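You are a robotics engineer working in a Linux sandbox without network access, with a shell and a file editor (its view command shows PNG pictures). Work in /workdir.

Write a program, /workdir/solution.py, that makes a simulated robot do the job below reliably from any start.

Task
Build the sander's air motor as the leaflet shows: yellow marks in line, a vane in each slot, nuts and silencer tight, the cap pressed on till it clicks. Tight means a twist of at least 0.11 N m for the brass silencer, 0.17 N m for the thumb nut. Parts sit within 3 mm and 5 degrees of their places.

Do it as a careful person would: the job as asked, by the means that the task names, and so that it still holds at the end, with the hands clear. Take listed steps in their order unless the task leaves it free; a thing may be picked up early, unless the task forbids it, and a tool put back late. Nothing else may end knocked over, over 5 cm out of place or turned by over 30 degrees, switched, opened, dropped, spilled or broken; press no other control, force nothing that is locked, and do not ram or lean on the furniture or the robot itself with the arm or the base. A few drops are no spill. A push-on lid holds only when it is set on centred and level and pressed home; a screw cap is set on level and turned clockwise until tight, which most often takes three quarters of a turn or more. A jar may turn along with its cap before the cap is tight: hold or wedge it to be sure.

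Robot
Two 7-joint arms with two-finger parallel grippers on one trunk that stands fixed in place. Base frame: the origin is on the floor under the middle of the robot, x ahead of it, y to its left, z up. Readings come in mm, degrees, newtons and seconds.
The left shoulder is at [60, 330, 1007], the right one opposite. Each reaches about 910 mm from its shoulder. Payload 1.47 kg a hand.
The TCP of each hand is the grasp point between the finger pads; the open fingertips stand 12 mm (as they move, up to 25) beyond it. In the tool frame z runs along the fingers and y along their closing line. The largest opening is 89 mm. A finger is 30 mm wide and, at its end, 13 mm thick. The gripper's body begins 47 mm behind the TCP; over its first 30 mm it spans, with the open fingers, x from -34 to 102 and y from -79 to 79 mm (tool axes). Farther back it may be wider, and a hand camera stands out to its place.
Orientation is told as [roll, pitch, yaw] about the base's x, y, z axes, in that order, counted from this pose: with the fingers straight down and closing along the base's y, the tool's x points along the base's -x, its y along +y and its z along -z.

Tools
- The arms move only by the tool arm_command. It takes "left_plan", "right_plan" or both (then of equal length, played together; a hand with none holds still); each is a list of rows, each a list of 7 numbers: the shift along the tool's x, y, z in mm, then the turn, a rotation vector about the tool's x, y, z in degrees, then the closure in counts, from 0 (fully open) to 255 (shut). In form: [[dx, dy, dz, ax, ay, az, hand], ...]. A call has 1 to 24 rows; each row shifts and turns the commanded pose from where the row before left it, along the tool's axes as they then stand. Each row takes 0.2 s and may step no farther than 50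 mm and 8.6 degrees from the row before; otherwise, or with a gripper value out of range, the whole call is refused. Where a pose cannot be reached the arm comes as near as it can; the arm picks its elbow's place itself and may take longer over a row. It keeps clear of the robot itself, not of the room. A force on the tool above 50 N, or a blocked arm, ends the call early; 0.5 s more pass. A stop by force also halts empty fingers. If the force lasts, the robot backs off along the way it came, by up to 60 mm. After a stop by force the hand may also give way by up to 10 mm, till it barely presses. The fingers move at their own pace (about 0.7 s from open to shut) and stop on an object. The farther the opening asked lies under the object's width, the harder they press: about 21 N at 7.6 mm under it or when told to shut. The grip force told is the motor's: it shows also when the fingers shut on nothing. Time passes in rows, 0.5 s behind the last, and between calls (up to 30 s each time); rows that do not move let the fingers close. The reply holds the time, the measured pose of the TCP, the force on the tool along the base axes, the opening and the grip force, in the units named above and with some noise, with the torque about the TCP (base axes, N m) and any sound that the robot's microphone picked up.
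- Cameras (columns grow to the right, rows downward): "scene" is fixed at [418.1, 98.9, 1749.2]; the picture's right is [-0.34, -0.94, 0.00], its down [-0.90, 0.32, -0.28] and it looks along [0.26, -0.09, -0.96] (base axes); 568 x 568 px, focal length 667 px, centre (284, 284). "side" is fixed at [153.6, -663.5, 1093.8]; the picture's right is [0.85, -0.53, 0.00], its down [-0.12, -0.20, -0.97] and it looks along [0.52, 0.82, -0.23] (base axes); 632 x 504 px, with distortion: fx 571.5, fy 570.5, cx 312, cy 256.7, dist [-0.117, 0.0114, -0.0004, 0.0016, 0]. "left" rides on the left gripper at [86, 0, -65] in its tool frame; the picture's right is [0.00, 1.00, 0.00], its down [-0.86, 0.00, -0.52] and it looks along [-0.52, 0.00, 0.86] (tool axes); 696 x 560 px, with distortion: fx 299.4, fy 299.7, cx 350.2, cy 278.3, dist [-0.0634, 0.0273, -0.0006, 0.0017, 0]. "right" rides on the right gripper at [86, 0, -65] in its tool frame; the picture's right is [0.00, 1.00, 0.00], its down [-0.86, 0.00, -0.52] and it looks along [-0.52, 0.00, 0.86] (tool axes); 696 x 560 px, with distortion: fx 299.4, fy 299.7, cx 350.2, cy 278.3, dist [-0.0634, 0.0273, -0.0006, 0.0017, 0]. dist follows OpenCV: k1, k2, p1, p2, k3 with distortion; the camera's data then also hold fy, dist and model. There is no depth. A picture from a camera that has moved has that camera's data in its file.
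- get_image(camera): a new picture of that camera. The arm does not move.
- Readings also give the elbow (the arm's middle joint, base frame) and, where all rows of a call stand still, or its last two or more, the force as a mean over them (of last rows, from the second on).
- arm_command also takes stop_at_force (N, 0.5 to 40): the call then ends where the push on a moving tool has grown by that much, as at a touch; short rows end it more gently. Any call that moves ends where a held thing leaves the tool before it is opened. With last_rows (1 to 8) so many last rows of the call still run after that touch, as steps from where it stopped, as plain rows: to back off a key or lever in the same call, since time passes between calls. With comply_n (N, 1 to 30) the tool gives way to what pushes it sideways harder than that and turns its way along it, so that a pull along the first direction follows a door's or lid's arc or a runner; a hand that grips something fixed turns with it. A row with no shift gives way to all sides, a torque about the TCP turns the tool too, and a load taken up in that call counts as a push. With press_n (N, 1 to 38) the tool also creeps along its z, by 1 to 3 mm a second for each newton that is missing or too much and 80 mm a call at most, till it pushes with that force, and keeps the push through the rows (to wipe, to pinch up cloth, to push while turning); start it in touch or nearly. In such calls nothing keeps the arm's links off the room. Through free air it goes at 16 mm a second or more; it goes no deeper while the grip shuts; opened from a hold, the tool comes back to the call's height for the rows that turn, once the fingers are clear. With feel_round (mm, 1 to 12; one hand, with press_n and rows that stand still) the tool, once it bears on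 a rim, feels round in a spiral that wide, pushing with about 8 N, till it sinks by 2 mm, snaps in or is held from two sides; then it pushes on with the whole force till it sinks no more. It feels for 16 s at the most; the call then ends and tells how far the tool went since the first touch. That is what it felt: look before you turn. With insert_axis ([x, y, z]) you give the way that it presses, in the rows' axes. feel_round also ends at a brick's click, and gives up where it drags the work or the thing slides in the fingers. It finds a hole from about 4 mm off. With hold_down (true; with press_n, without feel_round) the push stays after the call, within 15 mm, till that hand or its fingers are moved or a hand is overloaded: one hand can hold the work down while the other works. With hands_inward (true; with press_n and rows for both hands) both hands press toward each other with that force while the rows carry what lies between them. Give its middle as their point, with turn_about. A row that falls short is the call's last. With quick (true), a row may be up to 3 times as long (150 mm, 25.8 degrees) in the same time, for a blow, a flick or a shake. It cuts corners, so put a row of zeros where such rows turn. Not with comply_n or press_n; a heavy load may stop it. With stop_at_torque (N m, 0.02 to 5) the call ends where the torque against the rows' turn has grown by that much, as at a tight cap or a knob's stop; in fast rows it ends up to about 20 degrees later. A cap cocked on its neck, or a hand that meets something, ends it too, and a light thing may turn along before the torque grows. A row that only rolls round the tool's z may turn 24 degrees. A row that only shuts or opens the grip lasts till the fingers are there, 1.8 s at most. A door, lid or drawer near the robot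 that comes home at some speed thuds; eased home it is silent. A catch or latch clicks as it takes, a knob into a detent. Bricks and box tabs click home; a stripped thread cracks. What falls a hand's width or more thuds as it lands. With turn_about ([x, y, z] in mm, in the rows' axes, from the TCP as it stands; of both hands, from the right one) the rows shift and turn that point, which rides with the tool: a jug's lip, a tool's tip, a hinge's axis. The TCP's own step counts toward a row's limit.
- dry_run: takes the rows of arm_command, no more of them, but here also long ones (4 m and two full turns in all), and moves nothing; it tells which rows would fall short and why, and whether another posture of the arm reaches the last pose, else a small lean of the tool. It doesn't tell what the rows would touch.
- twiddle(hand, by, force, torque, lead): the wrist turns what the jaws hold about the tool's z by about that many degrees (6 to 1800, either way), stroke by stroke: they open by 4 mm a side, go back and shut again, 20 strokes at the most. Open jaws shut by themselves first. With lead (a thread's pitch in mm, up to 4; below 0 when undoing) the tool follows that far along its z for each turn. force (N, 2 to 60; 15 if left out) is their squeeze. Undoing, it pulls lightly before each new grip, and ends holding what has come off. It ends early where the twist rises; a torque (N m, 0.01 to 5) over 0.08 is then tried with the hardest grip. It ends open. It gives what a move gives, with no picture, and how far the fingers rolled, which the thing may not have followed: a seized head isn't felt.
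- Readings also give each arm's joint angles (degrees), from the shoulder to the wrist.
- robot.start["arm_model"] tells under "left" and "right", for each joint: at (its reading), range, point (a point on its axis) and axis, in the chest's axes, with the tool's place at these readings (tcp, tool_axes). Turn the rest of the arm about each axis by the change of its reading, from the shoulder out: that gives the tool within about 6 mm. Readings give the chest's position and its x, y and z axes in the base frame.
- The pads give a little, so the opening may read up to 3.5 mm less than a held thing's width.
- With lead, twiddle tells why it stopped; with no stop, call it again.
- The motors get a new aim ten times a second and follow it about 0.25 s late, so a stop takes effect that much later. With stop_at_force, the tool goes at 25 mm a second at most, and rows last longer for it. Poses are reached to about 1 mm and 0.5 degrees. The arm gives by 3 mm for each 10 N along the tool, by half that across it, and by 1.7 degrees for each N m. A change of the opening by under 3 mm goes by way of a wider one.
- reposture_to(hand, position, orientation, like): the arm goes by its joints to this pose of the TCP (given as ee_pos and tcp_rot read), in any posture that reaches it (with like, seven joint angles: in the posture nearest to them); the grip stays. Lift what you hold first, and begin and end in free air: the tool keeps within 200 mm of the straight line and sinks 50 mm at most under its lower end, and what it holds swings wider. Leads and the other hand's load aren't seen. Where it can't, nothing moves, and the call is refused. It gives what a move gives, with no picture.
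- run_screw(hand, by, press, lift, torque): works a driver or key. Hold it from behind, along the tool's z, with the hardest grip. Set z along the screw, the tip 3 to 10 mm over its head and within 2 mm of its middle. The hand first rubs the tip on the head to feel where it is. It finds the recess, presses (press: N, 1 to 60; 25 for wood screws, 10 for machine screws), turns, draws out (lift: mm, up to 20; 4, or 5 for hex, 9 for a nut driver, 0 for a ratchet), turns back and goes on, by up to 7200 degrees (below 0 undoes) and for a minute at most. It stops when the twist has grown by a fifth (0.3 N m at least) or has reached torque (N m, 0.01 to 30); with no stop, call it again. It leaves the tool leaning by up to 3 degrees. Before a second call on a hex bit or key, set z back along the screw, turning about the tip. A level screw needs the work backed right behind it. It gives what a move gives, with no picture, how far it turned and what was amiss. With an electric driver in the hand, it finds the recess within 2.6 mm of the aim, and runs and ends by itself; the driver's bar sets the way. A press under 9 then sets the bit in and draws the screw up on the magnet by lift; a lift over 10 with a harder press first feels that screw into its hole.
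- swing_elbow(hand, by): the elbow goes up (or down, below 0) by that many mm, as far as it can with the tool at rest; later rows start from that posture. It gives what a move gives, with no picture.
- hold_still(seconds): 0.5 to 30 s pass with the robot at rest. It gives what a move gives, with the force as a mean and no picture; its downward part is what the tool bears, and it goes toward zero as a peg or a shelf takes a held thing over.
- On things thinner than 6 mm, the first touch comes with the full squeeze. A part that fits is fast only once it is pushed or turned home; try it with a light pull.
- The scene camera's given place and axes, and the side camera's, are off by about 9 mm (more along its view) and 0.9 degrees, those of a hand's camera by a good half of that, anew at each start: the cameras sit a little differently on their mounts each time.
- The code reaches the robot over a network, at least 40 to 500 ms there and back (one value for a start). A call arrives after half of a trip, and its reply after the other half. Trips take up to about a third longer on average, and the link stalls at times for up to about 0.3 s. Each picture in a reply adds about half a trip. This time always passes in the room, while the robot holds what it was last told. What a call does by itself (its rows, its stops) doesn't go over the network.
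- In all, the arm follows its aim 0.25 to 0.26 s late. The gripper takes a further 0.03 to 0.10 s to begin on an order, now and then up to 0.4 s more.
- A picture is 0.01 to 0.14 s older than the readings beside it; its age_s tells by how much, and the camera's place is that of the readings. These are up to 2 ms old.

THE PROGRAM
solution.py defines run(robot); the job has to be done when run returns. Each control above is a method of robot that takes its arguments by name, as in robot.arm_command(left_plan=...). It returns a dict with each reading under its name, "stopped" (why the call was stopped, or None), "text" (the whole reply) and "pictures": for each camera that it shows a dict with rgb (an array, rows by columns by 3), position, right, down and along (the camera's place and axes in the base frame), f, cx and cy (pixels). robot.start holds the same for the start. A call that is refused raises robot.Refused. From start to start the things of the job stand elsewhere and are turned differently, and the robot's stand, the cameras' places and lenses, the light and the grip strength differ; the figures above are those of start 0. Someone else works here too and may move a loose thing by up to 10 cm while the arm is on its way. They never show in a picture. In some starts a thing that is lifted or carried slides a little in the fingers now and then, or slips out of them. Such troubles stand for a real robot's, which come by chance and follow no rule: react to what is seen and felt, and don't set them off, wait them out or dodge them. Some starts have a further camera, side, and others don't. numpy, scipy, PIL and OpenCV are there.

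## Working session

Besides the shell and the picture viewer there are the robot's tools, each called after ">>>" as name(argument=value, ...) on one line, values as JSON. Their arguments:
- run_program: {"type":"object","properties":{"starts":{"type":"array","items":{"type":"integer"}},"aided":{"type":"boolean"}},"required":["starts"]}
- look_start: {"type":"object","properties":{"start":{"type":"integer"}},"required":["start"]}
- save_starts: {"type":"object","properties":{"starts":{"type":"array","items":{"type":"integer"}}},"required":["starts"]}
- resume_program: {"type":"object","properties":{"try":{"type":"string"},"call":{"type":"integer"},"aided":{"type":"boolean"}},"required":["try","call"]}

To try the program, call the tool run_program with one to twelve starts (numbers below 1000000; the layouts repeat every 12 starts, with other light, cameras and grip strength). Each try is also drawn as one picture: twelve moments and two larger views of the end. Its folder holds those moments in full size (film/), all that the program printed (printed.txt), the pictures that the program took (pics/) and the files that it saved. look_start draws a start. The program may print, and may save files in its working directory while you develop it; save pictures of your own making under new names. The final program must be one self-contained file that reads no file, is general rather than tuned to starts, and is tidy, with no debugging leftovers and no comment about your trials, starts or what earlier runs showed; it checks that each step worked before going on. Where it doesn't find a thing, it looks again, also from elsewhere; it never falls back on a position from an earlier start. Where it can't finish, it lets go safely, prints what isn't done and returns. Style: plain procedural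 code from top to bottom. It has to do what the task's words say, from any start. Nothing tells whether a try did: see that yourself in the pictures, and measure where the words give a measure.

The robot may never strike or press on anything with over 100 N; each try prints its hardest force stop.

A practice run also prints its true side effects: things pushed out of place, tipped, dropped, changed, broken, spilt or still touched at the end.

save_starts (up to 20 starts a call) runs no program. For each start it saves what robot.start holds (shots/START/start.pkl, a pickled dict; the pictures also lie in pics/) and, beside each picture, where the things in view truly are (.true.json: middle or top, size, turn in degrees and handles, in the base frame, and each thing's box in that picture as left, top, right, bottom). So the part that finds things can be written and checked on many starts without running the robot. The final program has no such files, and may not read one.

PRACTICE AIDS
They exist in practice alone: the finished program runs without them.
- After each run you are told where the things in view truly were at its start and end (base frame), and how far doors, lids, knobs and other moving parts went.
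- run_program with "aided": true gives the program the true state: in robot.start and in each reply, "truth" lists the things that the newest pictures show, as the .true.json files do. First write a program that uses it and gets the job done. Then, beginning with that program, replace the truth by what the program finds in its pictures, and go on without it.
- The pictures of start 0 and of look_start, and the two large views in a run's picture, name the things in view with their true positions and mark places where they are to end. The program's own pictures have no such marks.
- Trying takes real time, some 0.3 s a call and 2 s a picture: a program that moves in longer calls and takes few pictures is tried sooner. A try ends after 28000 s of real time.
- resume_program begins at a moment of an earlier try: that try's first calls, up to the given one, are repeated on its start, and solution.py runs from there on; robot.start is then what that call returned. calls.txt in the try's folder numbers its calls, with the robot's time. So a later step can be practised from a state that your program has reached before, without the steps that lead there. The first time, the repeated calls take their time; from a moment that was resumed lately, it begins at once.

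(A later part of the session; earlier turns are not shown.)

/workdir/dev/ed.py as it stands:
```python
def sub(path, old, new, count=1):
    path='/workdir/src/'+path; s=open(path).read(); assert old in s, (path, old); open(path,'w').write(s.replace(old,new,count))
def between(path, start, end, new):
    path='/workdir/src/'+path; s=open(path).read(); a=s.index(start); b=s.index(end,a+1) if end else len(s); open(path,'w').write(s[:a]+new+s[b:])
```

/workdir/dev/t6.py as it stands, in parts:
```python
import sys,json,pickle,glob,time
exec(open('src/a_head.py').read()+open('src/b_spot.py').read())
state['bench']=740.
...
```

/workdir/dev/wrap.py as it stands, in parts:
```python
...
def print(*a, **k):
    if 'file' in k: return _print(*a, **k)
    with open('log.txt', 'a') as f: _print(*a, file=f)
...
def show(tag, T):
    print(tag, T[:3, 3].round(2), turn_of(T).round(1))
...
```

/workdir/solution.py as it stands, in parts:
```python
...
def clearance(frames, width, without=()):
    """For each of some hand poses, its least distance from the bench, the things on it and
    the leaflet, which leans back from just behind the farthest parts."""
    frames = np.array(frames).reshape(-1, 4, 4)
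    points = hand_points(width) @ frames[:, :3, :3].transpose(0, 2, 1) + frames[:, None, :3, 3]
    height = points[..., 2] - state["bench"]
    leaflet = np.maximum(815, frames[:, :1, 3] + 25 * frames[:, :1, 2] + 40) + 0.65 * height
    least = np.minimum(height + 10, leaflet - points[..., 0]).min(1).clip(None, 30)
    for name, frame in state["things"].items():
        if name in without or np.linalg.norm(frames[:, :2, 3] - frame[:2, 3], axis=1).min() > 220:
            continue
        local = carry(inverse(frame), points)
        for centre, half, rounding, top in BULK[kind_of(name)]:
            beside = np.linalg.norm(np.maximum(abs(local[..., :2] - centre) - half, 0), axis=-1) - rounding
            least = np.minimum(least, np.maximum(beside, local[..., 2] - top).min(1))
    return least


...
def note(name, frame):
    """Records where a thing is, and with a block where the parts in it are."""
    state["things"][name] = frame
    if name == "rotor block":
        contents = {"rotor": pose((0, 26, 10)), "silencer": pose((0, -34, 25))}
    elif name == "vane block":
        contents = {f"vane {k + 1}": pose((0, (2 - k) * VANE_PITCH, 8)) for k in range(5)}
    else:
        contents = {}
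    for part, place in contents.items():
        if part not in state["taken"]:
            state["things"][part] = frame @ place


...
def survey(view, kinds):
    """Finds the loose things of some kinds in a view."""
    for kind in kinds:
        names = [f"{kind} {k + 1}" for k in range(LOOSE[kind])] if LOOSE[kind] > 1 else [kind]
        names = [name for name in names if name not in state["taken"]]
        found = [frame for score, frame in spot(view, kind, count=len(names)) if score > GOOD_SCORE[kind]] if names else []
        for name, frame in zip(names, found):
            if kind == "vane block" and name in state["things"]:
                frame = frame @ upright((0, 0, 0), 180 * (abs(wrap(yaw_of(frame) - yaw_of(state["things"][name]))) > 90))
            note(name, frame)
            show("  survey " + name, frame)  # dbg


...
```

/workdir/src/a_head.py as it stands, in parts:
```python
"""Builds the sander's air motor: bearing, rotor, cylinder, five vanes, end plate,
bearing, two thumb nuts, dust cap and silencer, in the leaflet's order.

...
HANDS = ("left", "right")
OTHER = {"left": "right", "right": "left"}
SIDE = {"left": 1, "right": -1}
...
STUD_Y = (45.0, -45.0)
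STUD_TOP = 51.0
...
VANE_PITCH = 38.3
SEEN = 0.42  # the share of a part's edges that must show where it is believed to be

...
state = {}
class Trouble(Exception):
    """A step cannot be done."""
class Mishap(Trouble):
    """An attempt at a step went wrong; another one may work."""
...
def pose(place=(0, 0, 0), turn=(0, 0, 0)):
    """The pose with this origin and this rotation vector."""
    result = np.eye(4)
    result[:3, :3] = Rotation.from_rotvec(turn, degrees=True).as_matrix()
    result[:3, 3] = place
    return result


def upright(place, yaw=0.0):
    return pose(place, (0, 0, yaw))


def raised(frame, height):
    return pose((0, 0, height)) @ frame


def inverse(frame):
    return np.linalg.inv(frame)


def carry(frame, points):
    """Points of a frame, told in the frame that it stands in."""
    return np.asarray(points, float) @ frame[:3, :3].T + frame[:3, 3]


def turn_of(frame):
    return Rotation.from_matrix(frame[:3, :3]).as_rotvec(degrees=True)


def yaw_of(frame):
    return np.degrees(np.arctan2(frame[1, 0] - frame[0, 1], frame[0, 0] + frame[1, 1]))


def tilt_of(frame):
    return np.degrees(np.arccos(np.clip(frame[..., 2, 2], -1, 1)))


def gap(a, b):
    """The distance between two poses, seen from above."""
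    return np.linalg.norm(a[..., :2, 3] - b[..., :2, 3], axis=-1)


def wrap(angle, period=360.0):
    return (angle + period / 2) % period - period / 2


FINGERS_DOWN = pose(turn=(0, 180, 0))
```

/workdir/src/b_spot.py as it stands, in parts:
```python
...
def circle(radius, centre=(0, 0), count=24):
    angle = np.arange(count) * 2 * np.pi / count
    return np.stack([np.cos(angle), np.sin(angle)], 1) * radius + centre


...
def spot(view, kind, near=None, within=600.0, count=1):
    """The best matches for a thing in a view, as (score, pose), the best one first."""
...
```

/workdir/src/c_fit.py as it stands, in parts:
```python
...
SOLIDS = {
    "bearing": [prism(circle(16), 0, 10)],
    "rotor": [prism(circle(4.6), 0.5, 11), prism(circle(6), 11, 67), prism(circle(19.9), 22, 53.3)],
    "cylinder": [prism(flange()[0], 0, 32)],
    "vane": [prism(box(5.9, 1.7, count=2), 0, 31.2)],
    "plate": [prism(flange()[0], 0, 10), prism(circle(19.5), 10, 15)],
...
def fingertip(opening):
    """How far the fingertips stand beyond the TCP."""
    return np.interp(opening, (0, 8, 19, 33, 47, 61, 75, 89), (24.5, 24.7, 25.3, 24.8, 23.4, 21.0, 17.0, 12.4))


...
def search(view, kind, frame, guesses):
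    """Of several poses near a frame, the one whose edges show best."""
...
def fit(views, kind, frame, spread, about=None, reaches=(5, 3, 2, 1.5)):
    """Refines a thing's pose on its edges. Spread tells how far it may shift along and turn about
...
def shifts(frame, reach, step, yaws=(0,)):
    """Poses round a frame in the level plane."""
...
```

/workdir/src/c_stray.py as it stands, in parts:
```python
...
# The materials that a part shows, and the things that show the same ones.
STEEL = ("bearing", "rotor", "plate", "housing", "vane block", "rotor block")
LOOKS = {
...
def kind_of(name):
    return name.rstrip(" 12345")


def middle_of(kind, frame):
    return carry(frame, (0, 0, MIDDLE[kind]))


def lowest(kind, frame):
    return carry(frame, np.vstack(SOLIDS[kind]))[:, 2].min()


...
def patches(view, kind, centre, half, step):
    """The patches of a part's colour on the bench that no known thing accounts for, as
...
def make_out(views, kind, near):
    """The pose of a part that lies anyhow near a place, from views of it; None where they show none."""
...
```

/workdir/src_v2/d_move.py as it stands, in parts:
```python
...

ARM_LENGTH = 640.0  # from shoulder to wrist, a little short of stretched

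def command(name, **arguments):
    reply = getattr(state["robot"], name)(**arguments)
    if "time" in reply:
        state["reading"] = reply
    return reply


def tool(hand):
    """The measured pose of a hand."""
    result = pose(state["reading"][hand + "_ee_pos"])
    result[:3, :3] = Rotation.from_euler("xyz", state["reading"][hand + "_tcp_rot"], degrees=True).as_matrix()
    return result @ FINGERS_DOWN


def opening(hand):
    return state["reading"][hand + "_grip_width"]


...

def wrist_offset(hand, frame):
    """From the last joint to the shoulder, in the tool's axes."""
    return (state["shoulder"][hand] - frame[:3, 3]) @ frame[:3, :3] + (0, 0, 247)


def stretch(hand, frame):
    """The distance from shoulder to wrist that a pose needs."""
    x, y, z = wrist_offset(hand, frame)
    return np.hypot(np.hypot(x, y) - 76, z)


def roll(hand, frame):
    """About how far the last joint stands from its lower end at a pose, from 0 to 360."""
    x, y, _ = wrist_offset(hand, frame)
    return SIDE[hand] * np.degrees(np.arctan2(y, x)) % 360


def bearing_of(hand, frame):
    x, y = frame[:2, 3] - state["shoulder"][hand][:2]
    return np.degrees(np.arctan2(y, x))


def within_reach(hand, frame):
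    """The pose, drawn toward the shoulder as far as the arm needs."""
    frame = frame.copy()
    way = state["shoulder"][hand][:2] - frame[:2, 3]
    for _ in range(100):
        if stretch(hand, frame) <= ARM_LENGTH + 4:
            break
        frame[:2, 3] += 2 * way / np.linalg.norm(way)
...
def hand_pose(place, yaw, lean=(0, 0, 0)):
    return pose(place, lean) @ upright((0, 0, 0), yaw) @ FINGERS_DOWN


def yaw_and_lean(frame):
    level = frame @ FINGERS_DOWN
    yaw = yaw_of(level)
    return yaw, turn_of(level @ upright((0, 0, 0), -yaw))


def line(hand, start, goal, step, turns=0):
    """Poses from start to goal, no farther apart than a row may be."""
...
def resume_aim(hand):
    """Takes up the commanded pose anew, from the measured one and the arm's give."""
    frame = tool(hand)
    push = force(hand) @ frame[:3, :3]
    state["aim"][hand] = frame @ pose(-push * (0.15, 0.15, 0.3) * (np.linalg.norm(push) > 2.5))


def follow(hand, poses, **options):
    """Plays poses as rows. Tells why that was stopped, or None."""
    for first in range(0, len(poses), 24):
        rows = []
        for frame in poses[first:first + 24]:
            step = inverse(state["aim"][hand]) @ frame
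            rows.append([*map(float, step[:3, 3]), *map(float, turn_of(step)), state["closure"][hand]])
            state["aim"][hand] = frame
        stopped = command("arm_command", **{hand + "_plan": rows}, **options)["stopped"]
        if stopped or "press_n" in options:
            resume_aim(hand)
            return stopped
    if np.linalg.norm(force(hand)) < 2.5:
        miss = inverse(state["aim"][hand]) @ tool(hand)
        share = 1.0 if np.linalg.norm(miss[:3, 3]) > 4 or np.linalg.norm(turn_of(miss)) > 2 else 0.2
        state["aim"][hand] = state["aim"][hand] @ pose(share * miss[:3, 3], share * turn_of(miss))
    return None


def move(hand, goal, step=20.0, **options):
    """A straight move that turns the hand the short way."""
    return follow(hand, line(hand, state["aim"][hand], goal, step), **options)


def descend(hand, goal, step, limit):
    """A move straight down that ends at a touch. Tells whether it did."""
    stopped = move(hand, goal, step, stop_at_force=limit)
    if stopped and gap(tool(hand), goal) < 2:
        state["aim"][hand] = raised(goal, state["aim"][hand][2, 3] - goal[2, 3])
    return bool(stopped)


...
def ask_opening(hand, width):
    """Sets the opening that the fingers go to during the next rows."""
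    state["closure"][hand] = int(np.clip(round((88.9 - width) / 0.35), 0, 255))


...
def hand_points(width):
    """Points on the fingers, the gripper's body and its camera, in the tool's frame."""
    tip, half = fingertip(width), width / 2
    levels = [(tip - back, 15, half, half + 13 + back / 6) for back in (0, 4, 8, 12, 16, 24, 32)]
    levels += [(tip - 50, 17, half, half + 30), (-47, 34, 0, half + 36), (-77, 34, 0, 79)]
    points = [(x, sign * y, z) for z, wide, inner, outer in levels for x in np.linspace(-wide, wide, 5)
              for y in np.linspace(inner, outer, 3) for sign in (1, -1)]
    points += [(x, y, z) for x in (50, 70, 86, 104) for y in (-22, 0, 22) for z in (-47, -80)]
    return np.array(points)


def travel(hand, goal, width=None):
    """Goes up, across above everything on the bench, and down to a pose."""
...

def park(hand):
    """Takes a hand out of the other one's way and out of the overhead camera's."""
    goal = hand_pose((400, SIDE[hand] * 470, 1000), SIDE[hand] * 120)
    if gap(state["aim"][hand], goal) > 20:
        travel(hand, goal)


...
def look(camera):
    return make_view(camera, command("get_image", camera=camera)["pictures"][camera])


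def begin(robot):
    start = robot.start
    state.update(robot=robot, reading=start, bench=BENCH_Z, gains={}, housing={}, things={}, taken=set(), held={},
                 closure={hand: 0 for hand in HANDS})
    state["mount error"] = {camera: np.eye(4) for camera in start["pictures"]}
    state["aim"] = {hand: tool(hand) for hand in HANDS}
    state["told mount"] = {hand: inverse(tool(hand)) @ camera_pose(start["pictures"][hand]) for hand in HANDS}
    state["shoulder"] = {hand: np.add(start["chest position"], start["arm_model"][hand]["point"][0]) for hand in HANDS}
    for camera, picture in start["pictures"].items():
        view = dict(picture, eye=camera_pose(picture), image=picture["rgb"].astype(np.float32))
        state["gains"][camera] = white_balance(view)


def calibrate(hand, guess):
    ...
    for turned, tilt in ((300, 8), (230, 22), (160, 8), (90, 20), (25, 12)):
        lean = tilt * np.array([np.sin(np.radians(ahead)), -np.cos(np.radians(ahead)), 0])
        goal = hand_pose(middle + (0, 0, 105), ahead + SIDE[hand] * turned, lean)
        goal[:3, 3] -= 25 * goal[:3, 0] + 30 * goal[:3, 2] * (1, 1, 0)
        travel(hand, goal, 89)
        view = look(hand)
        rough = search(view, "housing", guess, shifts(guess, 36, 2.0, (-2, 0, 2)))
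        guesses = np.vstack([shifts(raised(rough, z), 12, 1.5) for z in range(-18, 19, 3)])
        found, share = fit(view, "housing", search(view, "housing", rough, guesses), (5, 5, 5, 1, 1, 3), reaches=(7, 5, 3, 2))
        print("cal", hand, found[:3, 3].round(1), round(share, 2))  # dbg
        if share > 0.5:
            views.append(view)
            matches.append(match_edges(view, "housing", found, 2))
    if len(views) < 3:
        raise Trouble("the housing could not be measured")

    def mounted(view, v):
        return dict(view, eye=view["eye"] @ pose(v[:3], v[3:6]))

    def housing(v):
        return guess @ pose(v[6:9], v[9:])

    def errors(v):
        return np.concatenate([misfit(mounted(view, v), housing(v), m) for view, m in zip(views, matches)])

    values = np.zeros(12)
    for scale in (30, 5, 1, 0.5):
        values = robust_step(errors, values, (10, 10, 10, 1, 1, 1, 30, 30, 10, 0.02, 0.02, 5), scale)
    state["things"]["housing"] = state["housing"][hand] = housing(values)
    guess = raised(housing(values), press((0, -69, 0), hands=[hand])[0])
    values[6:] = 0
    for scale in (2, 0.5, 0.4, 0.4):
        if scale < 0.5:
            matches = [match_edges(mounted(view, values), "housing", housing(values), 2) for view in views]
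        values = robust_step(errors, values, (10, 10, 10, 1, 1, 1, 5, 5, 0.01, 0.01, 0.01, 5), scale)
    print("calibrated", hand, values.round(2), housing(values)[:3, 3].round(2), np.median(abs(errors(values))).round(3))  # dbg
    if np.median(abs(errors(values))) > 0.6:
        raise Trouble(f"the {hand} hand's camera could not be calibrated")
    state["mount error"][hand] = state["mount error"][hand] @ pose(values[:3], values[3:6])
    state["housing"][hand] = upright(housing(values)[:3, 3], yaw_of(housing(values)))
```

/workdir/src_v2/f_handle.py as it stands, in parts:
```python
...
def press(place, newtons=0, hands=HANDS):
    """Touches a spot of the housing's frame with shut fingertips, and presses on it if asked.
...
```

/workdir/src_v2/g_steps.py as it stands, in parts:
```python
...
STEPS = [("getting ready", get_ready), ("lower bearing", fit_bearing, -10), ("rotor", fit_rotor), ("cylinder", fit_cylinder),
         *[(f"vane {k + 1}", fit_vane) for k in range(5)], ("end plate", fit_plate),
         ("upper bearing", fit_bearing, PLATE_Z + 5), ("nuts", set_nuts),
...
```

View /workdir/view/a.png

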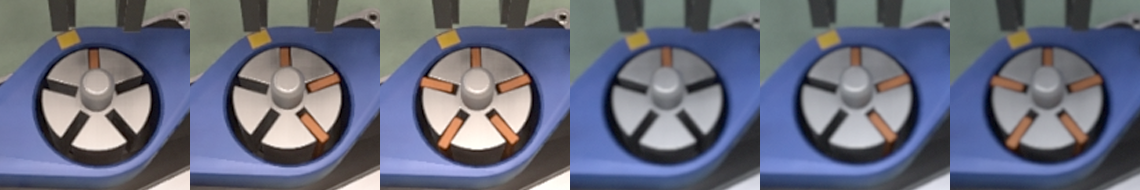

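```bash
cd /workdir; grep -H "leant" runs/0*/trace.txt | cut -c1-140; python3 - <<'E'
exec(open('/workdir/dev/ed.py').read())
sub('d_move.py','''        state["reading"] = reply
''','''        state["reading"] = reply
        state["heard"] += str(reply.get("heard", ""))
''')
between('d_move.py','def wrist_offset','def bearing_of','''def wrist_offset(hand, frame):
    """From the last joint to the shoulder, along each of the tool's axes."""
    way = state["shoulder"][hand] - frame[..., :3, 3] + 247 * frame[..., :3, 2]
    return np.einsum("...i,...ij->j...", way, frame[..., :3, :3])


def stretch(hand, frame):
    """The distance from shoulder to wrist that a pose needs."""
    x, y, z = wrist_offset(hand, frame)
    return np.hypot(np.hypot(x, y) - 76, z)


def roll(hand, frame):
    """About how far the last joint stands from its lower end at a pose, from 0 to 360."""
    x, y, _ = wrist_offset(hand, frame)
    return SIDE[hand] * np.degrees(np.arctan2(y, x)) % 360


def droop(hand, frame):
    """The sine of the angle by which the hand hangs down from the forearm, with the elbow up."""
    fingers, length = frame[..., :3, 2], stretch(hand, frame)
    way = frame[..., :3, 3] - 247 * fingers - state["shoulder"][hand]
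    far = np.linalg.norm(way[..., :2], axis=-1)
    dip = np.arccos(np.clip((351 ** 2 + length ** 2 - 298 ** 2) / (2 * 351 * length), -1, 1)) + np.radians(12.7)
    slope = np.arctan2(way[..., 2], far) - dip
    return np.sin(slope) * (fingers[..., :2] * way[..., :2]).sum(-1) / far - np.cos(slope) * fingers[..., 2]


''')
between('d_move.py','def follow(','        stopped = command("arm_command"','''def follow(hand, poses, **options):
    """Plays poses as rows, split where they lie too far apart. Tells why that was stopped, or None."""
    path = [state["aim"][hand]]
    for frame in poses:
        start = path[-1]
        step = inverse(start) @ frame
        count = int(max(np.linalg.norm(step[:3, 3]) / 48, np.linalg.norm(turn_of(step)) / 8.4)) + 1
        path += [start @ pose(s * step[:3, 3], s * turn_of(step)) for s in np.arange(1, count + 1) / count]
    for first in range(1, len(path), 24):
        rows = []
        for frame in path[first:first + 24]:
            step = inverse(state["aim"][hand]) @ frame
            rows.append([*map(float, step[:3, 3]), *map(float, turn_of(step)), state["closure"][hand]])
            state["aim"][hand] = frame
''')
sub('d_move.py','''def descend(''','''def arrived(hand, goal):
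    miss = inverse(goal) @ tool(hand)
    return np.linalg.norm(miss[:3, 3]) < 5 and np.linalg.norm(turn_of(miss)) < 2.5


def descend(''')
between('d_move.py','''    return np.array(points)


def travel''','def park(','''    points += [(x, y, z) for x, y in circle(50, count=12) for z in (-115, -155, -200)]
    return np.array(points)


def holding(hand):
    """Tells whether the fingers still stand as wide as the part that they took."""
    return abs(opening(hand) - state["held"][hand]["width"] + 0.5) < 2.8


def check_hold(hand):
    if hand in state["held"] and not holding(hand):
        raise Mishap(f"the {kind_of(state['held'][hand]['name'])} slipped in the fingers")


def route(hand, goal):
    """Poses that lead up, across above everything on the bench, and down to a goal."""
    start, points = state["aim"][hand], hand_points(20)
    if hand in state["held"]:
        held = state["held"][hand]
        points = np.vstack([points, carry(held["pose"], np.vstack(SOLIDS[kind_of(held["name"])]))])

    def above(frame):
        return within_reach(hand, raised(frame, max(0, state["bench"] + 122 - carry(frame, points)[:, 2].min())))

    def wound(frame, about):
        return about + wrap(SIDE[hand] * (yaw_and_lean(frame)[0] - bearing_of(hand, frame)) - about)

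    winding = wound(goal, roll(hand, goal)) - wound(start, 180 + state["reading"][hand + "_joint angles"][6])
    swing = SIDE[hand] * winding + wrap(bearing_of(hand, goal) - bearing_of(hand, start))
    turns = round((swing - wrap(yaw_and_lean(goal)[0] - yaw_and_lean(start)[0])) / 360)
    if not turns and gap(start, goal) < 12 and np.linalg.norm(turn_of(inverse(start) @ goal)) < 12:
        return line(hand, start, goal, 15)
    across = [above(frame) for frame in line(hand, above(start), above(goal), 40, turns)]
    return line(hand, start, above(start), 22) + across + line(hand, above(goal), goal, 22)


def unwind(hand):
    """Brings an arm that has wound itself up back into its usual posture, high over the bench."""
    home = (450.0, SIDE[hand] * 330.0, state["bench"] + 290)
    frame = state["aim"][hand].copy()
    frame[2, 3] = home[2]
    move(hand, frame)
    try:
        command("reposture_to", hand=hand, position=list(map(float, home)), orientation=[0, 0, 180],
                like=[0, -17, 0, 125, 0, 70, 0])
    except state["robot"].Refused as refusal:
        print("The arm cannot change its posture:", refusal)
    resume_aim(hand)


def travel(hand, goal, width=None):
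    """Goes to a pose by way of free air. A pose that the arm fails to get to is not planned again."""
    if width is not None:
        ask_opening(hand, width)
    goal = within_reach(hand, goal)
    for attempt in range(4):
        if attempt == 2:
            unwind(hand)
        stopped = follow(hand, route(hand, goal))
        check_hold(hand)
        if arrived(hand, goal):
            return
        print("  fell short", attempt, stopped, (inverse(goal) @ tool(hand))[:3, 3], turn_of(inverse(goal) @ tool(hand)), state["reading"][hand + "_joint angles"])  # dbg
        resume_aim(hand)
        if stopped and "left the tool" not in stopped:
            break
    state["barred"][hand].append(goal)
    raise Mishap(f"the {hand} arm did not get to its goal")


''')
sub('d_move.py','''taken=set(), held={},
                 closure={hand: 0 for hand in HANDS})''','''held={}, heard="",
                 taken=set(), missed=set(), strayed={}, barred={hand: [] for hand in HANDS}, closure=dict.fromkeys(HANDS, 0))''')
sub('d_move.py','''        found, share = fit(view, "housing", search(view, "housing", rough, guesses), (5, 5, 5, 1, 1, 3), reaches=(7, 5, 3, 2))
        print("cal", hand, found[:3, 3].round(1), round(share, 2))  # dbg
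        if share > 0.5:''','''        rough = search(view, "housing", rough, guesses)
        found, seen = fit([view], "housing", rough, (5, 5, 5, 1, 1, 3), reaches=(7, 5, 3, 2))
        print("cal", hand, found[:3, 3].round(1), round(seen.mean(), 2))  # dbg
        if seen.mean() > 0.5:''')
sub('d_move.py','''raise Trouble("the housing could not be measured")''','''raise Mishap("the housing could not be measured")''')
sub('d_move.py','''    guess = raised(housing(values), press((0, -69, 0), hands=[hand])[0])
''','''    felt = press((0, -72, 0), hands=[hand])
    guess = raised(housing(values), felt)
''')
sub('d_move.py','''    if np.median(abs(errors(values))) > 0.6:
        raise Trouble(''','''    if np.median(abs(errors(values))) > 0.6 or abs(felt) > 4:
        raise Mishap(''')
sub('a_head.py','''SEEN = 0.42''','''ATTEMPTS = 8  # at each step
SEEN = 0.42''')
E
cat > src/e_grasp.py <<'E'


# ---------------------------------------------------------------- choosing a grasp

# For each upright part: its width between the pads, the height on it that the pads reach down to,
# and the lowest that a fingertip's corner may come.
GRIPS = {
    "bearing": (32.0, 4.0, 2.0), "rotor": (40.0, 33.0, 27.0), "cylinder": (58.7, 12.0, 6.0),
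    "vane": (3.6, 22.0, 18.0), "plate": (58.7, 2.5, 1.8), "nut": (24.4, 7.5, 3.0),
    "cap": (44.8, 4.0, 2.5), "silencer": (22.5, 10.5, 9.5),
}

# For each part that lies anyhow: the widths that it can be pinched at, each with its heights on
# the part and with the directions across it.
ANY_WAY = np.c_[circle(1), np.zeros(24)]
PINCHES = {
    "bearing": [(32.0, [5], ANY_WAY)], "rotor": [(40.0, [38], ANY_WAY)], "nut": [(24.4, [12.5], ANY_WAY)],
    "cap": [(44.8, [6], ANY_WAY)], "silencer": [(22.5, [13], ANY_WAY)],
    "cylinder": [(58.7, [16], ANY_WAY[::12])], "plate": [(58.7, [5], ANY_WAY[::12])],
    "vane": [(11.8, [7, 24], ANY_WAY[::12]), (3.6, [7, 24], ANY_WAY[6::12]), (31.2, [15.6], [(0, 0, 1), (0, 0, -1)])],
}

# The room that upright things take: centre, half sizes of a core, rounding round it, and height.
BULK = {
    "bearing": [((0, 0), (0, 0), 16, 10)], "nut": [((0, 0), (0, 0), 12.5, 18)], "cap": [((0, 0), (0, 0), 22.5, 14)],
    "rotor": [((0, 0), (0, 0), 20, 53.5), ((0, 0), (0, 0), 6, 68)],
    "silencer": [((0, 0), (0, 0), 12, 18), ((0, 0), (0, 0), 9, 42)],
    "vane": [((0, 0), (6, 2), 0, 31)],
    "cylinder": [((0, 0), (0, 0), 29.5, 32), ((0, 0), (0, 22), 20, 32), ((0, 0), (0, 45), 10, 32)],
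    "plate": [((0, 0), (0, 0), 29.5, 10), ((0, 0), (0, 22), 20, 10), ((0, 0), (0, 45), 10, 10),
              ((0, 0), (0, 0), 19.5, 15)],
    "vane block": [((0, 0), (24, 100), 0, 20)], "rotor block": [((0, 0), (32, 60), 0, 32)],
    "housing": [((0, -26), (34, 86), 0, 0), ((0, -26), (49.5, 107.5), 0, -27)]
               + [((0, y), (0, 0), 3, STUD_TOP) for y in STUD_Y]
               + [((x, y - 26), (0, 0), 4.5, -23) for x in (-41, 41) for y in (-99, 99)],
}


def stands(frame):
    return tilt_of(frame) < 8


def distance_to_things(points, without=None):
    """How far points are from the nearest thing on the bench, up to 99."""
    least = np.full(points.shape[:-1], 99.0)
    for name, frame in state["things"].items():
        if name == without or np.linalg.norm(points[..., ::16, :2] - frame[:2, 3], axis=-1).min() > 180:
            continue
        pieces = BULK[kind_of(name)]
        if not stands(frame):
            body = carry(frame, np.vstack(SOLIDS[kind_of(name)]))
            frame = pose(body.mean(0))
            pieces = [((0, 0), np.ptp(body, axis=0)[:2] / 2, 0, body[:, 2].max() - frame[2, 3])]
        local = carry(inverse(frame), points)
        for centre, half, rounding, top in pieces:
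            beside = np.linalg.norm(np.maximum(abs(local[..., :2] - centre) - half, 0), axis=-1) - rounding
            least = np.minimum(least, np.maximum(beside, local[..., 2] - top))
    return least


def clearance(frames, width, without=None):
    """For each of some hand poses, its least distance from the bench, the things on it and
    the leaflet, which leans back from just behind the farthest parts."""
    frames, body = np.array(frames), hand_points(width)
    points = body @ frames[:, :3, :3].transpose(0, 2, 1) + frames[:, None, :3, 3]
    height = points[..., 2] - state["bench"]
    bench = np.where(body[:, 2] < -20, height - 4, np.where(height > 0.2, 30, 0))
    leaflet = np.maximum(815, frames[:, :1, 3] + 25 * frames[:, :1, 2] + 40) + 0.65 * height - points[..., 0]
    return np.min([bench, leaflet, distance_to_things(points + (0, 0, 0.5), without)], (0, 2))


def grip_pose(kind, yaw, tilt):
    """The hand's pose in an upright part's frame. The hand leans about the closing line only, so
    that the pads lie flat on the part; the part then sits nearer to the fingertips' lower corner.
    A vane is held by the pads' edge instead, which keeps the fingers off the rotor's shaft."""
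    width, reach_down, corner = GRIPS[kind]
    aside = -9.0 if kind == "vane" else np.clip(0.45 * tilt, -8, 8)
    drop = 15 * abs(np.sin(np.radians(tilt))) - aside * np.sin(np.radians(tilt))
    tip = upright((0, 0, max(reach_down, corner + drop)), yaw) @ FINGERS_DOWN @ pose(turn=(0, tilt, 0))
    return tip @ pose((aside, 0, -fingertip(width)))


def usual_grips(kind):
    """The ways to hold an upright part: its width, how much wider the fingers open, the grips and their costs."""
    yaws = {"vane": (0, 180), "cylinder": (90, 270, 78, 102, 258, 282)}
    yaws["plate"] = yaws["cylinder"]
    tilts = (6,) if kind == "vane" else range(-40, 45, 5)
    grips = np.array([grip_pose(kind, yaw, tilt) for yaw in yaws.get(kind, range(0, 360, 15)) for tilt in tilts])
    return [(GRIPS[kind][0], 14, grips, np.zeros(len(grips)))]


def odd_grips(kind, part):
    """The ways to hold a part as it lies, told like the usual ones. The fingertips' lower corner
    goes as far below the pinched point as what the part lies on allows."""
    groups = []
    for width, heights, directions in PINCHES[kind]:
        grips, costs = [], []
        for closing in np.array(directions) @ part[:3, :3].T:
            if abs(closing[2]) > (0.5 if kind == "vane" else 0.12):
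                continue
            down = (closing * closing[2] - (0, 0, 1)) / np.linalg.norm(closing[:2])
            level = np.eye(4)
            level[:3, :3] = np.transpose([np.cross(closing, down), closing, down])
            for height in heights:
                level[:3, 3] = carry(part, (0, 0, height))
                below = min(9.0, level[2, 3] - lowest(kind, part) - 0.6)
                for tilt in range(-65, 70, 5):
                    sine, cosine = np.sin(np.radians(tilt)), np.cos(np.radians(tilt))
                    for aside in (0, 7, 11, 14, -7, -11, -14):
                        depth = (below - 15 * abs(sine) - aside * sine) / cosine
                        if min(depth, 15 - abs(aside)) > 0.35 * below and depth < 14:
                            hand = level @ pose(turn=(0, tilt, 0)) @ pose((-aside, 0, depth - fingertip(width)))
                            grips.append(inverse(part) @ hand)
                            costs.append(10 + 0.4 * abs(aside) - 0.5 * depth)
        if grips:
            groups.append((width, 8, np.array(grips), np.array(costs)))
    return groups


def strain(hand, frames):
    """How awkward poses are for an arm; infinite where they cannot be held or left upward."""
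    length = np.maximum(stretch(hand, frames), stretch(hand, raised(frames, 20)))
    margin, hang, lean = 180 - abs(roll(hand, frames) - 180), droop(hand, frames), 180 - tilt_of(frames)
    cost = (0.5 * np.maximum(0, length - 622) + 0.3 * np.maximum(0, 30 - margin) + 40 * np.maximum(0, 0.1 - hang)
            + 0.3 * lean + 0.02 * np.maximum(0, lean - 40) ** 2)
    barred = (length > ARM_LENGTH) | (margin < 10) | (hang < -0.15) | (lean > 66)
    for frame in state["barred"][hand]:
        barred = barred | (gap(frames, frame) < 60) & ((frames[..., :3, :3] * frame[:3, :3]).sum((-1, -2)) > 2.92)
    return np.where(barred, np.inf, cost)


def roll_between(hand, a, b):
    return abs(roll(hand, a) - roll(hand, b))


def best_grasp(hand, name, targets, target_costs):
    """The easiest way to take a part and to put it at one of the targets, or None. A vane goes into
    the rotor, which is the target that costs nothing, in its usual grip only."""
    kind, part = kind_of(name), state["things"][name]
    groups = usual_grips(kind) if stands(part) else []
    if np.any(target_costs) or not stands(part) and kind != "vane":
        groups += odd_grips(kind, part)
    best, limit = None, np.inf
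    for width, gape, grips, costs in groups:
        costs = costs + strain(hand, part @ grips) + 0.02 * roll_between(hand, part @ grips, state["aim"][hand])
        grips, costs = grips[costs < limit], costs[costs < limit]
        if not len(grips):
            continue
        room = np.minimum(*(clearance(part @ grips, width + more, name) for more in (0, gape)))
        grips, costs = grips[room > 1], (costs + 2 * np.maximum(0, 8 - room))[room > 1]
        ends = targets @ grips[:, None]
        totals = costs[:, None] + target_costs + strain(hand, ends) + 0.02 * roll_between(hand, ends, part @ grips[:, None])
        order = np.argsort(totals, None)
        for first in range(0, min(len(order), 6000), 100):
            rows, columns = np.unravel_index(order[first:first + 100], totals.shape)
            if not totals[rows[0], columns[0]] < limit:
                break
            room = np.minimum(*(clearance(ends[rows, columns], width + more, name) for more in (0, 8)))
            sums = np.where(room > 0.8, totals[rows, columns] + np.maximum(0, 6 - room), np.inf)
            if sums.min() < limit:
                limit, at = sums.min(), sums.argmin()
                best = {"cost": limit, "hand": hand, "name": name, "width": width, "gape": gape, "grip": grips[rows[at]],
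                        "target": targets[columns[at]], "targets": (targets, target_costs)}
    return best


def easiest(plans):
    return min(filter(None, plans), key=lambda plan: plan["cost"], default=None)


def resting_places(hand, name, next_hands):
    """Poses at free spots of the bench in which a part can be set down for a better grip, and their
    costs. Upright is best; a part that lies should lie across the way to the shoulder."""
    kind = kind_of(name)
    spots = np.array([(x, y, state["bench"]) for x in range(500, 760, 15) for y in range(-400, 401, 15)])
    room = distance_to_things(spots[:, None], name)[:, 0] - np.ptp(np.vstack(SOLIDS[kind]), axis=0).max() / 2
    far = {h: np.linalg.norm((spots - state["shoulder"][h])[:, :2], axis=1) for h in HANDS}
    farthest = np.maximum(far[hand], np.min([far[h] for h in next_hands], 0))
    ranks = (0.02 * np.linalg.norm(spots - state["things"][name][:3, 3], axis=1) + 0.1 * np.maximum(0, farthest - 560)
             + 0.3 * np.maximum(0, 60 - room) + np.where((room > 15) & (farthest < 680), 0, np.inf))
    turns = RESTS[kind] + {"vane": [(180, 0, 0)], "plate": [(60, 0, 0), (-60, 0, 0)]}.get(kind, [])
    places, costs = [], []
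    for _ in range(4):
        spot_at, rank = spots[ranks.argmin()], ranks.min()
        ranks[np.linalg.norm(spots - spot_at, axis=1) < 60] = np.inf
        ahead = bearing_of(hand, pose(spot_at))
        for turn in turns:
            lying = pose(turn=turn) @ pose((0, 0, -MIDDLE[kind]))
            lying = raised(lying, -lowest(kind, lying))
            tilt = tilt_of(lying) % 180 if kind == "vane" else tilt_of(lying)
            for yaw in range(0, 360, 15):
                places.append(upright(spot_at, ahead + yaw) @ lying)
                along = abs((upright((0, 0, 0), yaw) @ lying)[0, 2]) * (kind != "plate")
                costs.append(1 + rank + 2 * tilt + 100 * along)
    return np.array(places), np.array(costs)


# ---------------------------------------------------------------- knowing where things are

LOOSE = {"bearing": 2, "rotor block": 1, "cylinder": 1, "vane block": 1, "plate": 1, "nut": 2, "cap": 1}
STANDS_IN = {"rotor": "rotor block", "silencer": "rotor block", "vane": "vane block"}
GOOD_SCORE = {"bearing": 0.5, "cap": 0.6, "nut": 0.5, "cylinder": 0.45, "plate": 0.68, "housing": 0.65,
              "vane block": 0.72, "rotor block": 0.72}
LOOKOUTS = [(560, 230), (560, -200), (720, 200), (720, -170), (600, 20), (760, 20), (620, -380), (620, 400)]


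def wanted(kind):
    """The names of the things of a kind that have not been taken yet."""
    count = {"vane": 5, **LOOSE}.get(kind, 1)
    names = [f"{kind} {k + 1}" for k in range(count)] if count > 1 else [kind]
    return [name for name in names if name not in state["taken"]]


def loose(kind):
    """Those of them whose place is known."""
    return [name for name in wanted(kind) if name in state["things"]]


def note(name, frame):
    """Records where a thing is, and with a block where the parts in it are."""
    state["things"][name] = frame
    if name == "rotor block":
        contents = {"rotor": pose((0, 26, 10)), "silencer": pose((0, -34, 25))}
    elif name == "vane block":
        contents = {f"vane {k + 1}": pose((0, (2 - k) * VANE_PITCH, 8)) for k in range(5)}
    else:
        contents = {}
    for part, place in contents.items():
        if part not in state["taken"] and part not in state["strayed"]:
            state["things"][part] = frame @ place


def mislay(name, near):
    """Counts a part as lying anyhow, somewhere near a pose."""
    state["things"].pop(name, None)
    state["taken"].discard(name)
    state["strayed"][name] = near[:3, 3]


def miss(name):
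    """Forgets the place of a part that was not there. The second time, it counts as lying anyhow."""
    frame = state["things"].pop(name)
    if name in state["missed"] or name in state["strayed"]:
        mislay(name, frame)
    state["missed"].add(name)


def survey(view, kinds):
    """Finds the loose things of some kinds in a view, where they stand as they should."""
    for kind in kinds:
        names = wanted(kind)
        if not names or any(name in state["strayed"] for name in names):
            continue
        found = [frame for score, frame in spot(view, kind, count=len(names)) if score > GOOD_SCORE[kind]]
        if found and kind in GRIPS:
            for name in loose(kind):
                del state["things"][name]
        for name, frame in zip(names, found):
            if kind == "vane block" and name in state["things"]:
                turned = abs(wrap(yaw_of(frame) - yaw_of(state["things"][name]))) > 90
                frame = frame @ upright((0, 0, 0), 180 * turned)
            note(name, frame)
            show("  survey " + name, frame)  # dbg


def look_round(place, sides=(50, 170, 290)):
    """Views of a spot from several sides, by the nearer hand."""
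    hand = min(HANDS, key=lambda h: np.linalg.norm(place[:2] - state["shoulder"][h][:2]))
    park(OTHER[hand])
    ahead = np.radians(bearing_of(hand, pose(place)))
    views = []
    for turned in sorted(sides, reverse=bool(roll(hand, state["aim"][hand]) > 180)):
        goals = np.array([within_reach(hand, hand_pose((*place[:2], state["bench"]), np.degrees(ahead) + SIDE[hand] * turned,
                                                       (lean * np.sin(ahead), -lean * np.cos(ahead), 0)) @ pose((0, 0, -height)))
                          for lean in (0, 12, 24) for height in (85, 110, 135, 160)])
        aside = np.linalg.norm(np.cross(np.r_[place[:2], state["bench"]] - goals[:, :3, 3], goals[:, :3, 2]), axis=1)
        costs = aside + 0.3 * goals[:, 2, 3] - 0.5 * tilt_of(goals) + 20 * np.maximum(0, 18 - clearance(goals, 89))
        travel(hand, goals[costs.argmin()], 89)
        views.append(look(hand))
    return views


def examine(name, near):
    """Looks from all sides for a part that lies anyhow near a place. Tells whether it was made out."""
    kind = kind_of(name)
    frame = make_out(look_round(near), kind, near)
    if frame is not None and np.linalg.norm((middle_of(kind, frame) - near)[:2]) > 35:
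        near = middle_of(kind, frame)
        frame = make_out(look_round(near), kind, near)
    if frame is not None:
        show(f"  examined {name} tilt {tilt_of(frame):.0f} middle {middle_of(kind, frame)}", frame)  # dbg
        state["things"][name], state["strayed"][name] = frame, middle_of(kind, frame)
    return frame is not None


def overviews():
    """Views of the bench: from overhead first, then from the hands, part by part."""
    for hand in HANDS:
        park(hand)
    yield look("scene")
    for x, y in LOOKOUTS:
        hand = "left" if y > 0 else "right"
        park(OTHER[hand])
        travel(hand, hand_pose((x, y, state["bench"] + 230), bearing_of(hand, pose((x, y, 0))) + SIDE[hand] * 20), 89)
        yield look(hand)


def find(kind):
    """Makes sure that a part of a kind has been found, and every one of them that has strayed."""
    def sought():
        unknown = [name for name in wanted(kind) if name not in state["things"]]
        return [name for name in unknown if name in state["strayed"]] or ([] if loose(kind) else unknown)

    if not sought():
        return
    tried = []
    for view in overviews():
        survey(view, [STANDS_IN.get(kind, kind)] if "tool" in view else LOOSE)
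        for name in sought():
            last = state["strayed"].get(name)
            places = [place for place, _ in patches(view, kind, (700, 0), (320, 560), 1.5)[0]]
            if last is not None:
                places = sorted(places, key=lambda place: np.linalg.norm(place - last))[:3] + [last]
            for place in places[:4]:
                if all(np.linalg.norm((place - other)[:2]) > 30 for other in tried):
                    tried.append(place)
                    if examine(name, place):
                        break
        if not sought():
            return
    raise Trouble(f"the {kind} is nowhere to be seen")


def measure(view, kind, guess, reach=9.0):
    """An upright part's exact pose near a guess, and the share of its edges seen there."""
    yaws = {"rotor": np.arange(-36, 36, 4), "slots": np.arange(-36, 36, 3), "cylinder": np.arange(-8, 9, 2),
            "plate": np.arange(-8, 9, 2), "vane": (-4, 0, 4)}.get(kind, (0,))
    rough = search(view, kind, guess, shifts(guess, reach, 1.0, yaws))
    frame, found = fit([view], kind, rough, (3, 3, 0.03, 0.01, 0.01, 4 if len(yaws) > 1 else 0.01))
    return frame, found.mean()
E
```

```text
runs/023_start0/trace.txt:145 269.6 arm_com l 13  [739.3, 276.5, 900.7] [-178.0, 82.7, -3.0] F [0.5, -0.7, -2.1] T [0.02, 0.0, 0.0] w 58.9 2
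runs/023_start0/trace.txt:146 270.6 arm_com l 1  [739.0, 278.8, 901.5] [-177.2, 82.5, -1.8] F [-0.5, 0.2, 0.2] T [0.01, 0.0, -0.01] w 88.3 0
runs/023_start0/trace.txt:147 274.0 arm_com l 13  [739.6, 279.6, 913.6] [0.5, -0.3, 175.9] F [0.3, -0.5, 0.0] T [0.05, -0.03, -0.02] w 88.3 
runs/023_start3/trace.txt:72 147.8 arm_com r 13  [738.5, -380.9, 899.0] [-178.8, 83.6, -2.7] F [0.8, 0.3, -0.3] T [-0.02, 0.03, 0.0] w 24.7 
runs/023_start3/trace.txt:73 149.0 arm_com r 1  [738.4, -380.7, 899.9] [178.1, 83.4, -5.9] F [0.3, -0.4, 0.4] T [0.01, 0.02, 0.02] w 88.9 0.
runs/023_start3/trace.txt:74 152.3 arm_com r 13  [740.6, -379.0, 914.9] [0.0, 0.1, 176.1] F [-0.8, 0.8, -0.3] T [-0.01, 0.01, 0.03] w 88.9 0
runs/023_start3/trace.txt:126 260.4 arm_com r 13  [739.3, -180.1, 900.3] [-179.8, 83.1, 12.8] F [0.4, -0.5, -0.9] T [0.02, 0.07, 0.0] w 58.7
runs/023_start3/trace.txt:127 261.6 arm_com r 1  [739.1, -180.3, 900.4] [-179.9, 83.1, 12.6] F [0.1, 0.9, -0.2] T [-0.03, 0.01, 0.02] w 88.9
runs/023_start3/trace.txt:128 265.2 arm_com r 13  [739.9, -180.2, 913.9] [-0.1, 0.0, -167.5] F [0.1, -0.2, -0.6] T [0.03, 0.02, 0.02] w 88.9
runs/023_start7/trace.txt:70 142.1 arm_com r 13  [737.8, -380.7, 898.1] [179.5, 83.6, -4.2] F [0.5, 0.4, 0.0] T [-0.01, -0.01, 0.01] w 25.0 
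runs/023_start7/trace.txt:80 166.3 arm_com r 13  [659.3, -375.1, 873.6] [179.6, 80.3, -4.6] F [-0.5, 0.4, -0.3] T [-0.01, 0.02, -0.02] w 24.
runs/023_start7/trace.txt:81 167.6 arm_com r 1  [659.7, -376.1, 873.8] [-179.9, 80.4, -4.1] F [-0.3, 0.4, -0.2] T [0.0, 0.03, -0.02] w 88.6 
runs/023_start7/trace.txt:82 171.5 arm_com r 13  [659.8, -380.2, 914.8] [0.0, 0.0, 174.8] F [0.1, 0.6, -0.2] T [0.04, 0.04, -0.02] w 88.6 0.
runs/023_start7/trace.txt:90 187.0 arm_com r 13  [720.0, -284.0, 903.2] [178.0, 82.1, 2.1] F [-0.4, 0.6, -0.3] T [0.01, 0.0, 0.0] w 44.7 27.
runs/023_start7/trace.txt:91 188.2 arm_com r 1  [719.6, -282.9, 900.5] [-179.2, 82.8, 4.9] F [0.4, 0.0, 0.6] T [-0.03, -0.01, 0.0] w 88.7 0.
runs/023_start7/trace.txt:101 213.3 arm_com l 13  [649.1, 380.6, 879.1] [179.0, 81.8, 3.7] F [-0.3, 0.2, -1.4] T [0.01, 0.0, 0.01] w 23.1 27
runs/023_start7/trace.txt:123 265.4 arm_com r 13  [738.8, -156.7, 900.4] [178.2, 82.3, 13.1] F [0.5, 0.1, -1.4] T [-0.03, 0.02, -0.01] w 58.
runs/023_start7/trace.txt:124 266.6 arm_com r 1  [738.5, -156.9, 901.2] [178.2, 82.1, 13.0] F [0.0, 0.6, 0.7] T [0.0, 0.01, 0.01] w 88.4 0.1
runs/023_start7/trace.txt:125 270.0 arm_com r 13  [740.3, -162.6, 915.9] [-0.4, 0.3, -166.2] F [0.1, 0.0, 0.9] T [0.1, 0.04, 0.02] w 88.4 0.
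```

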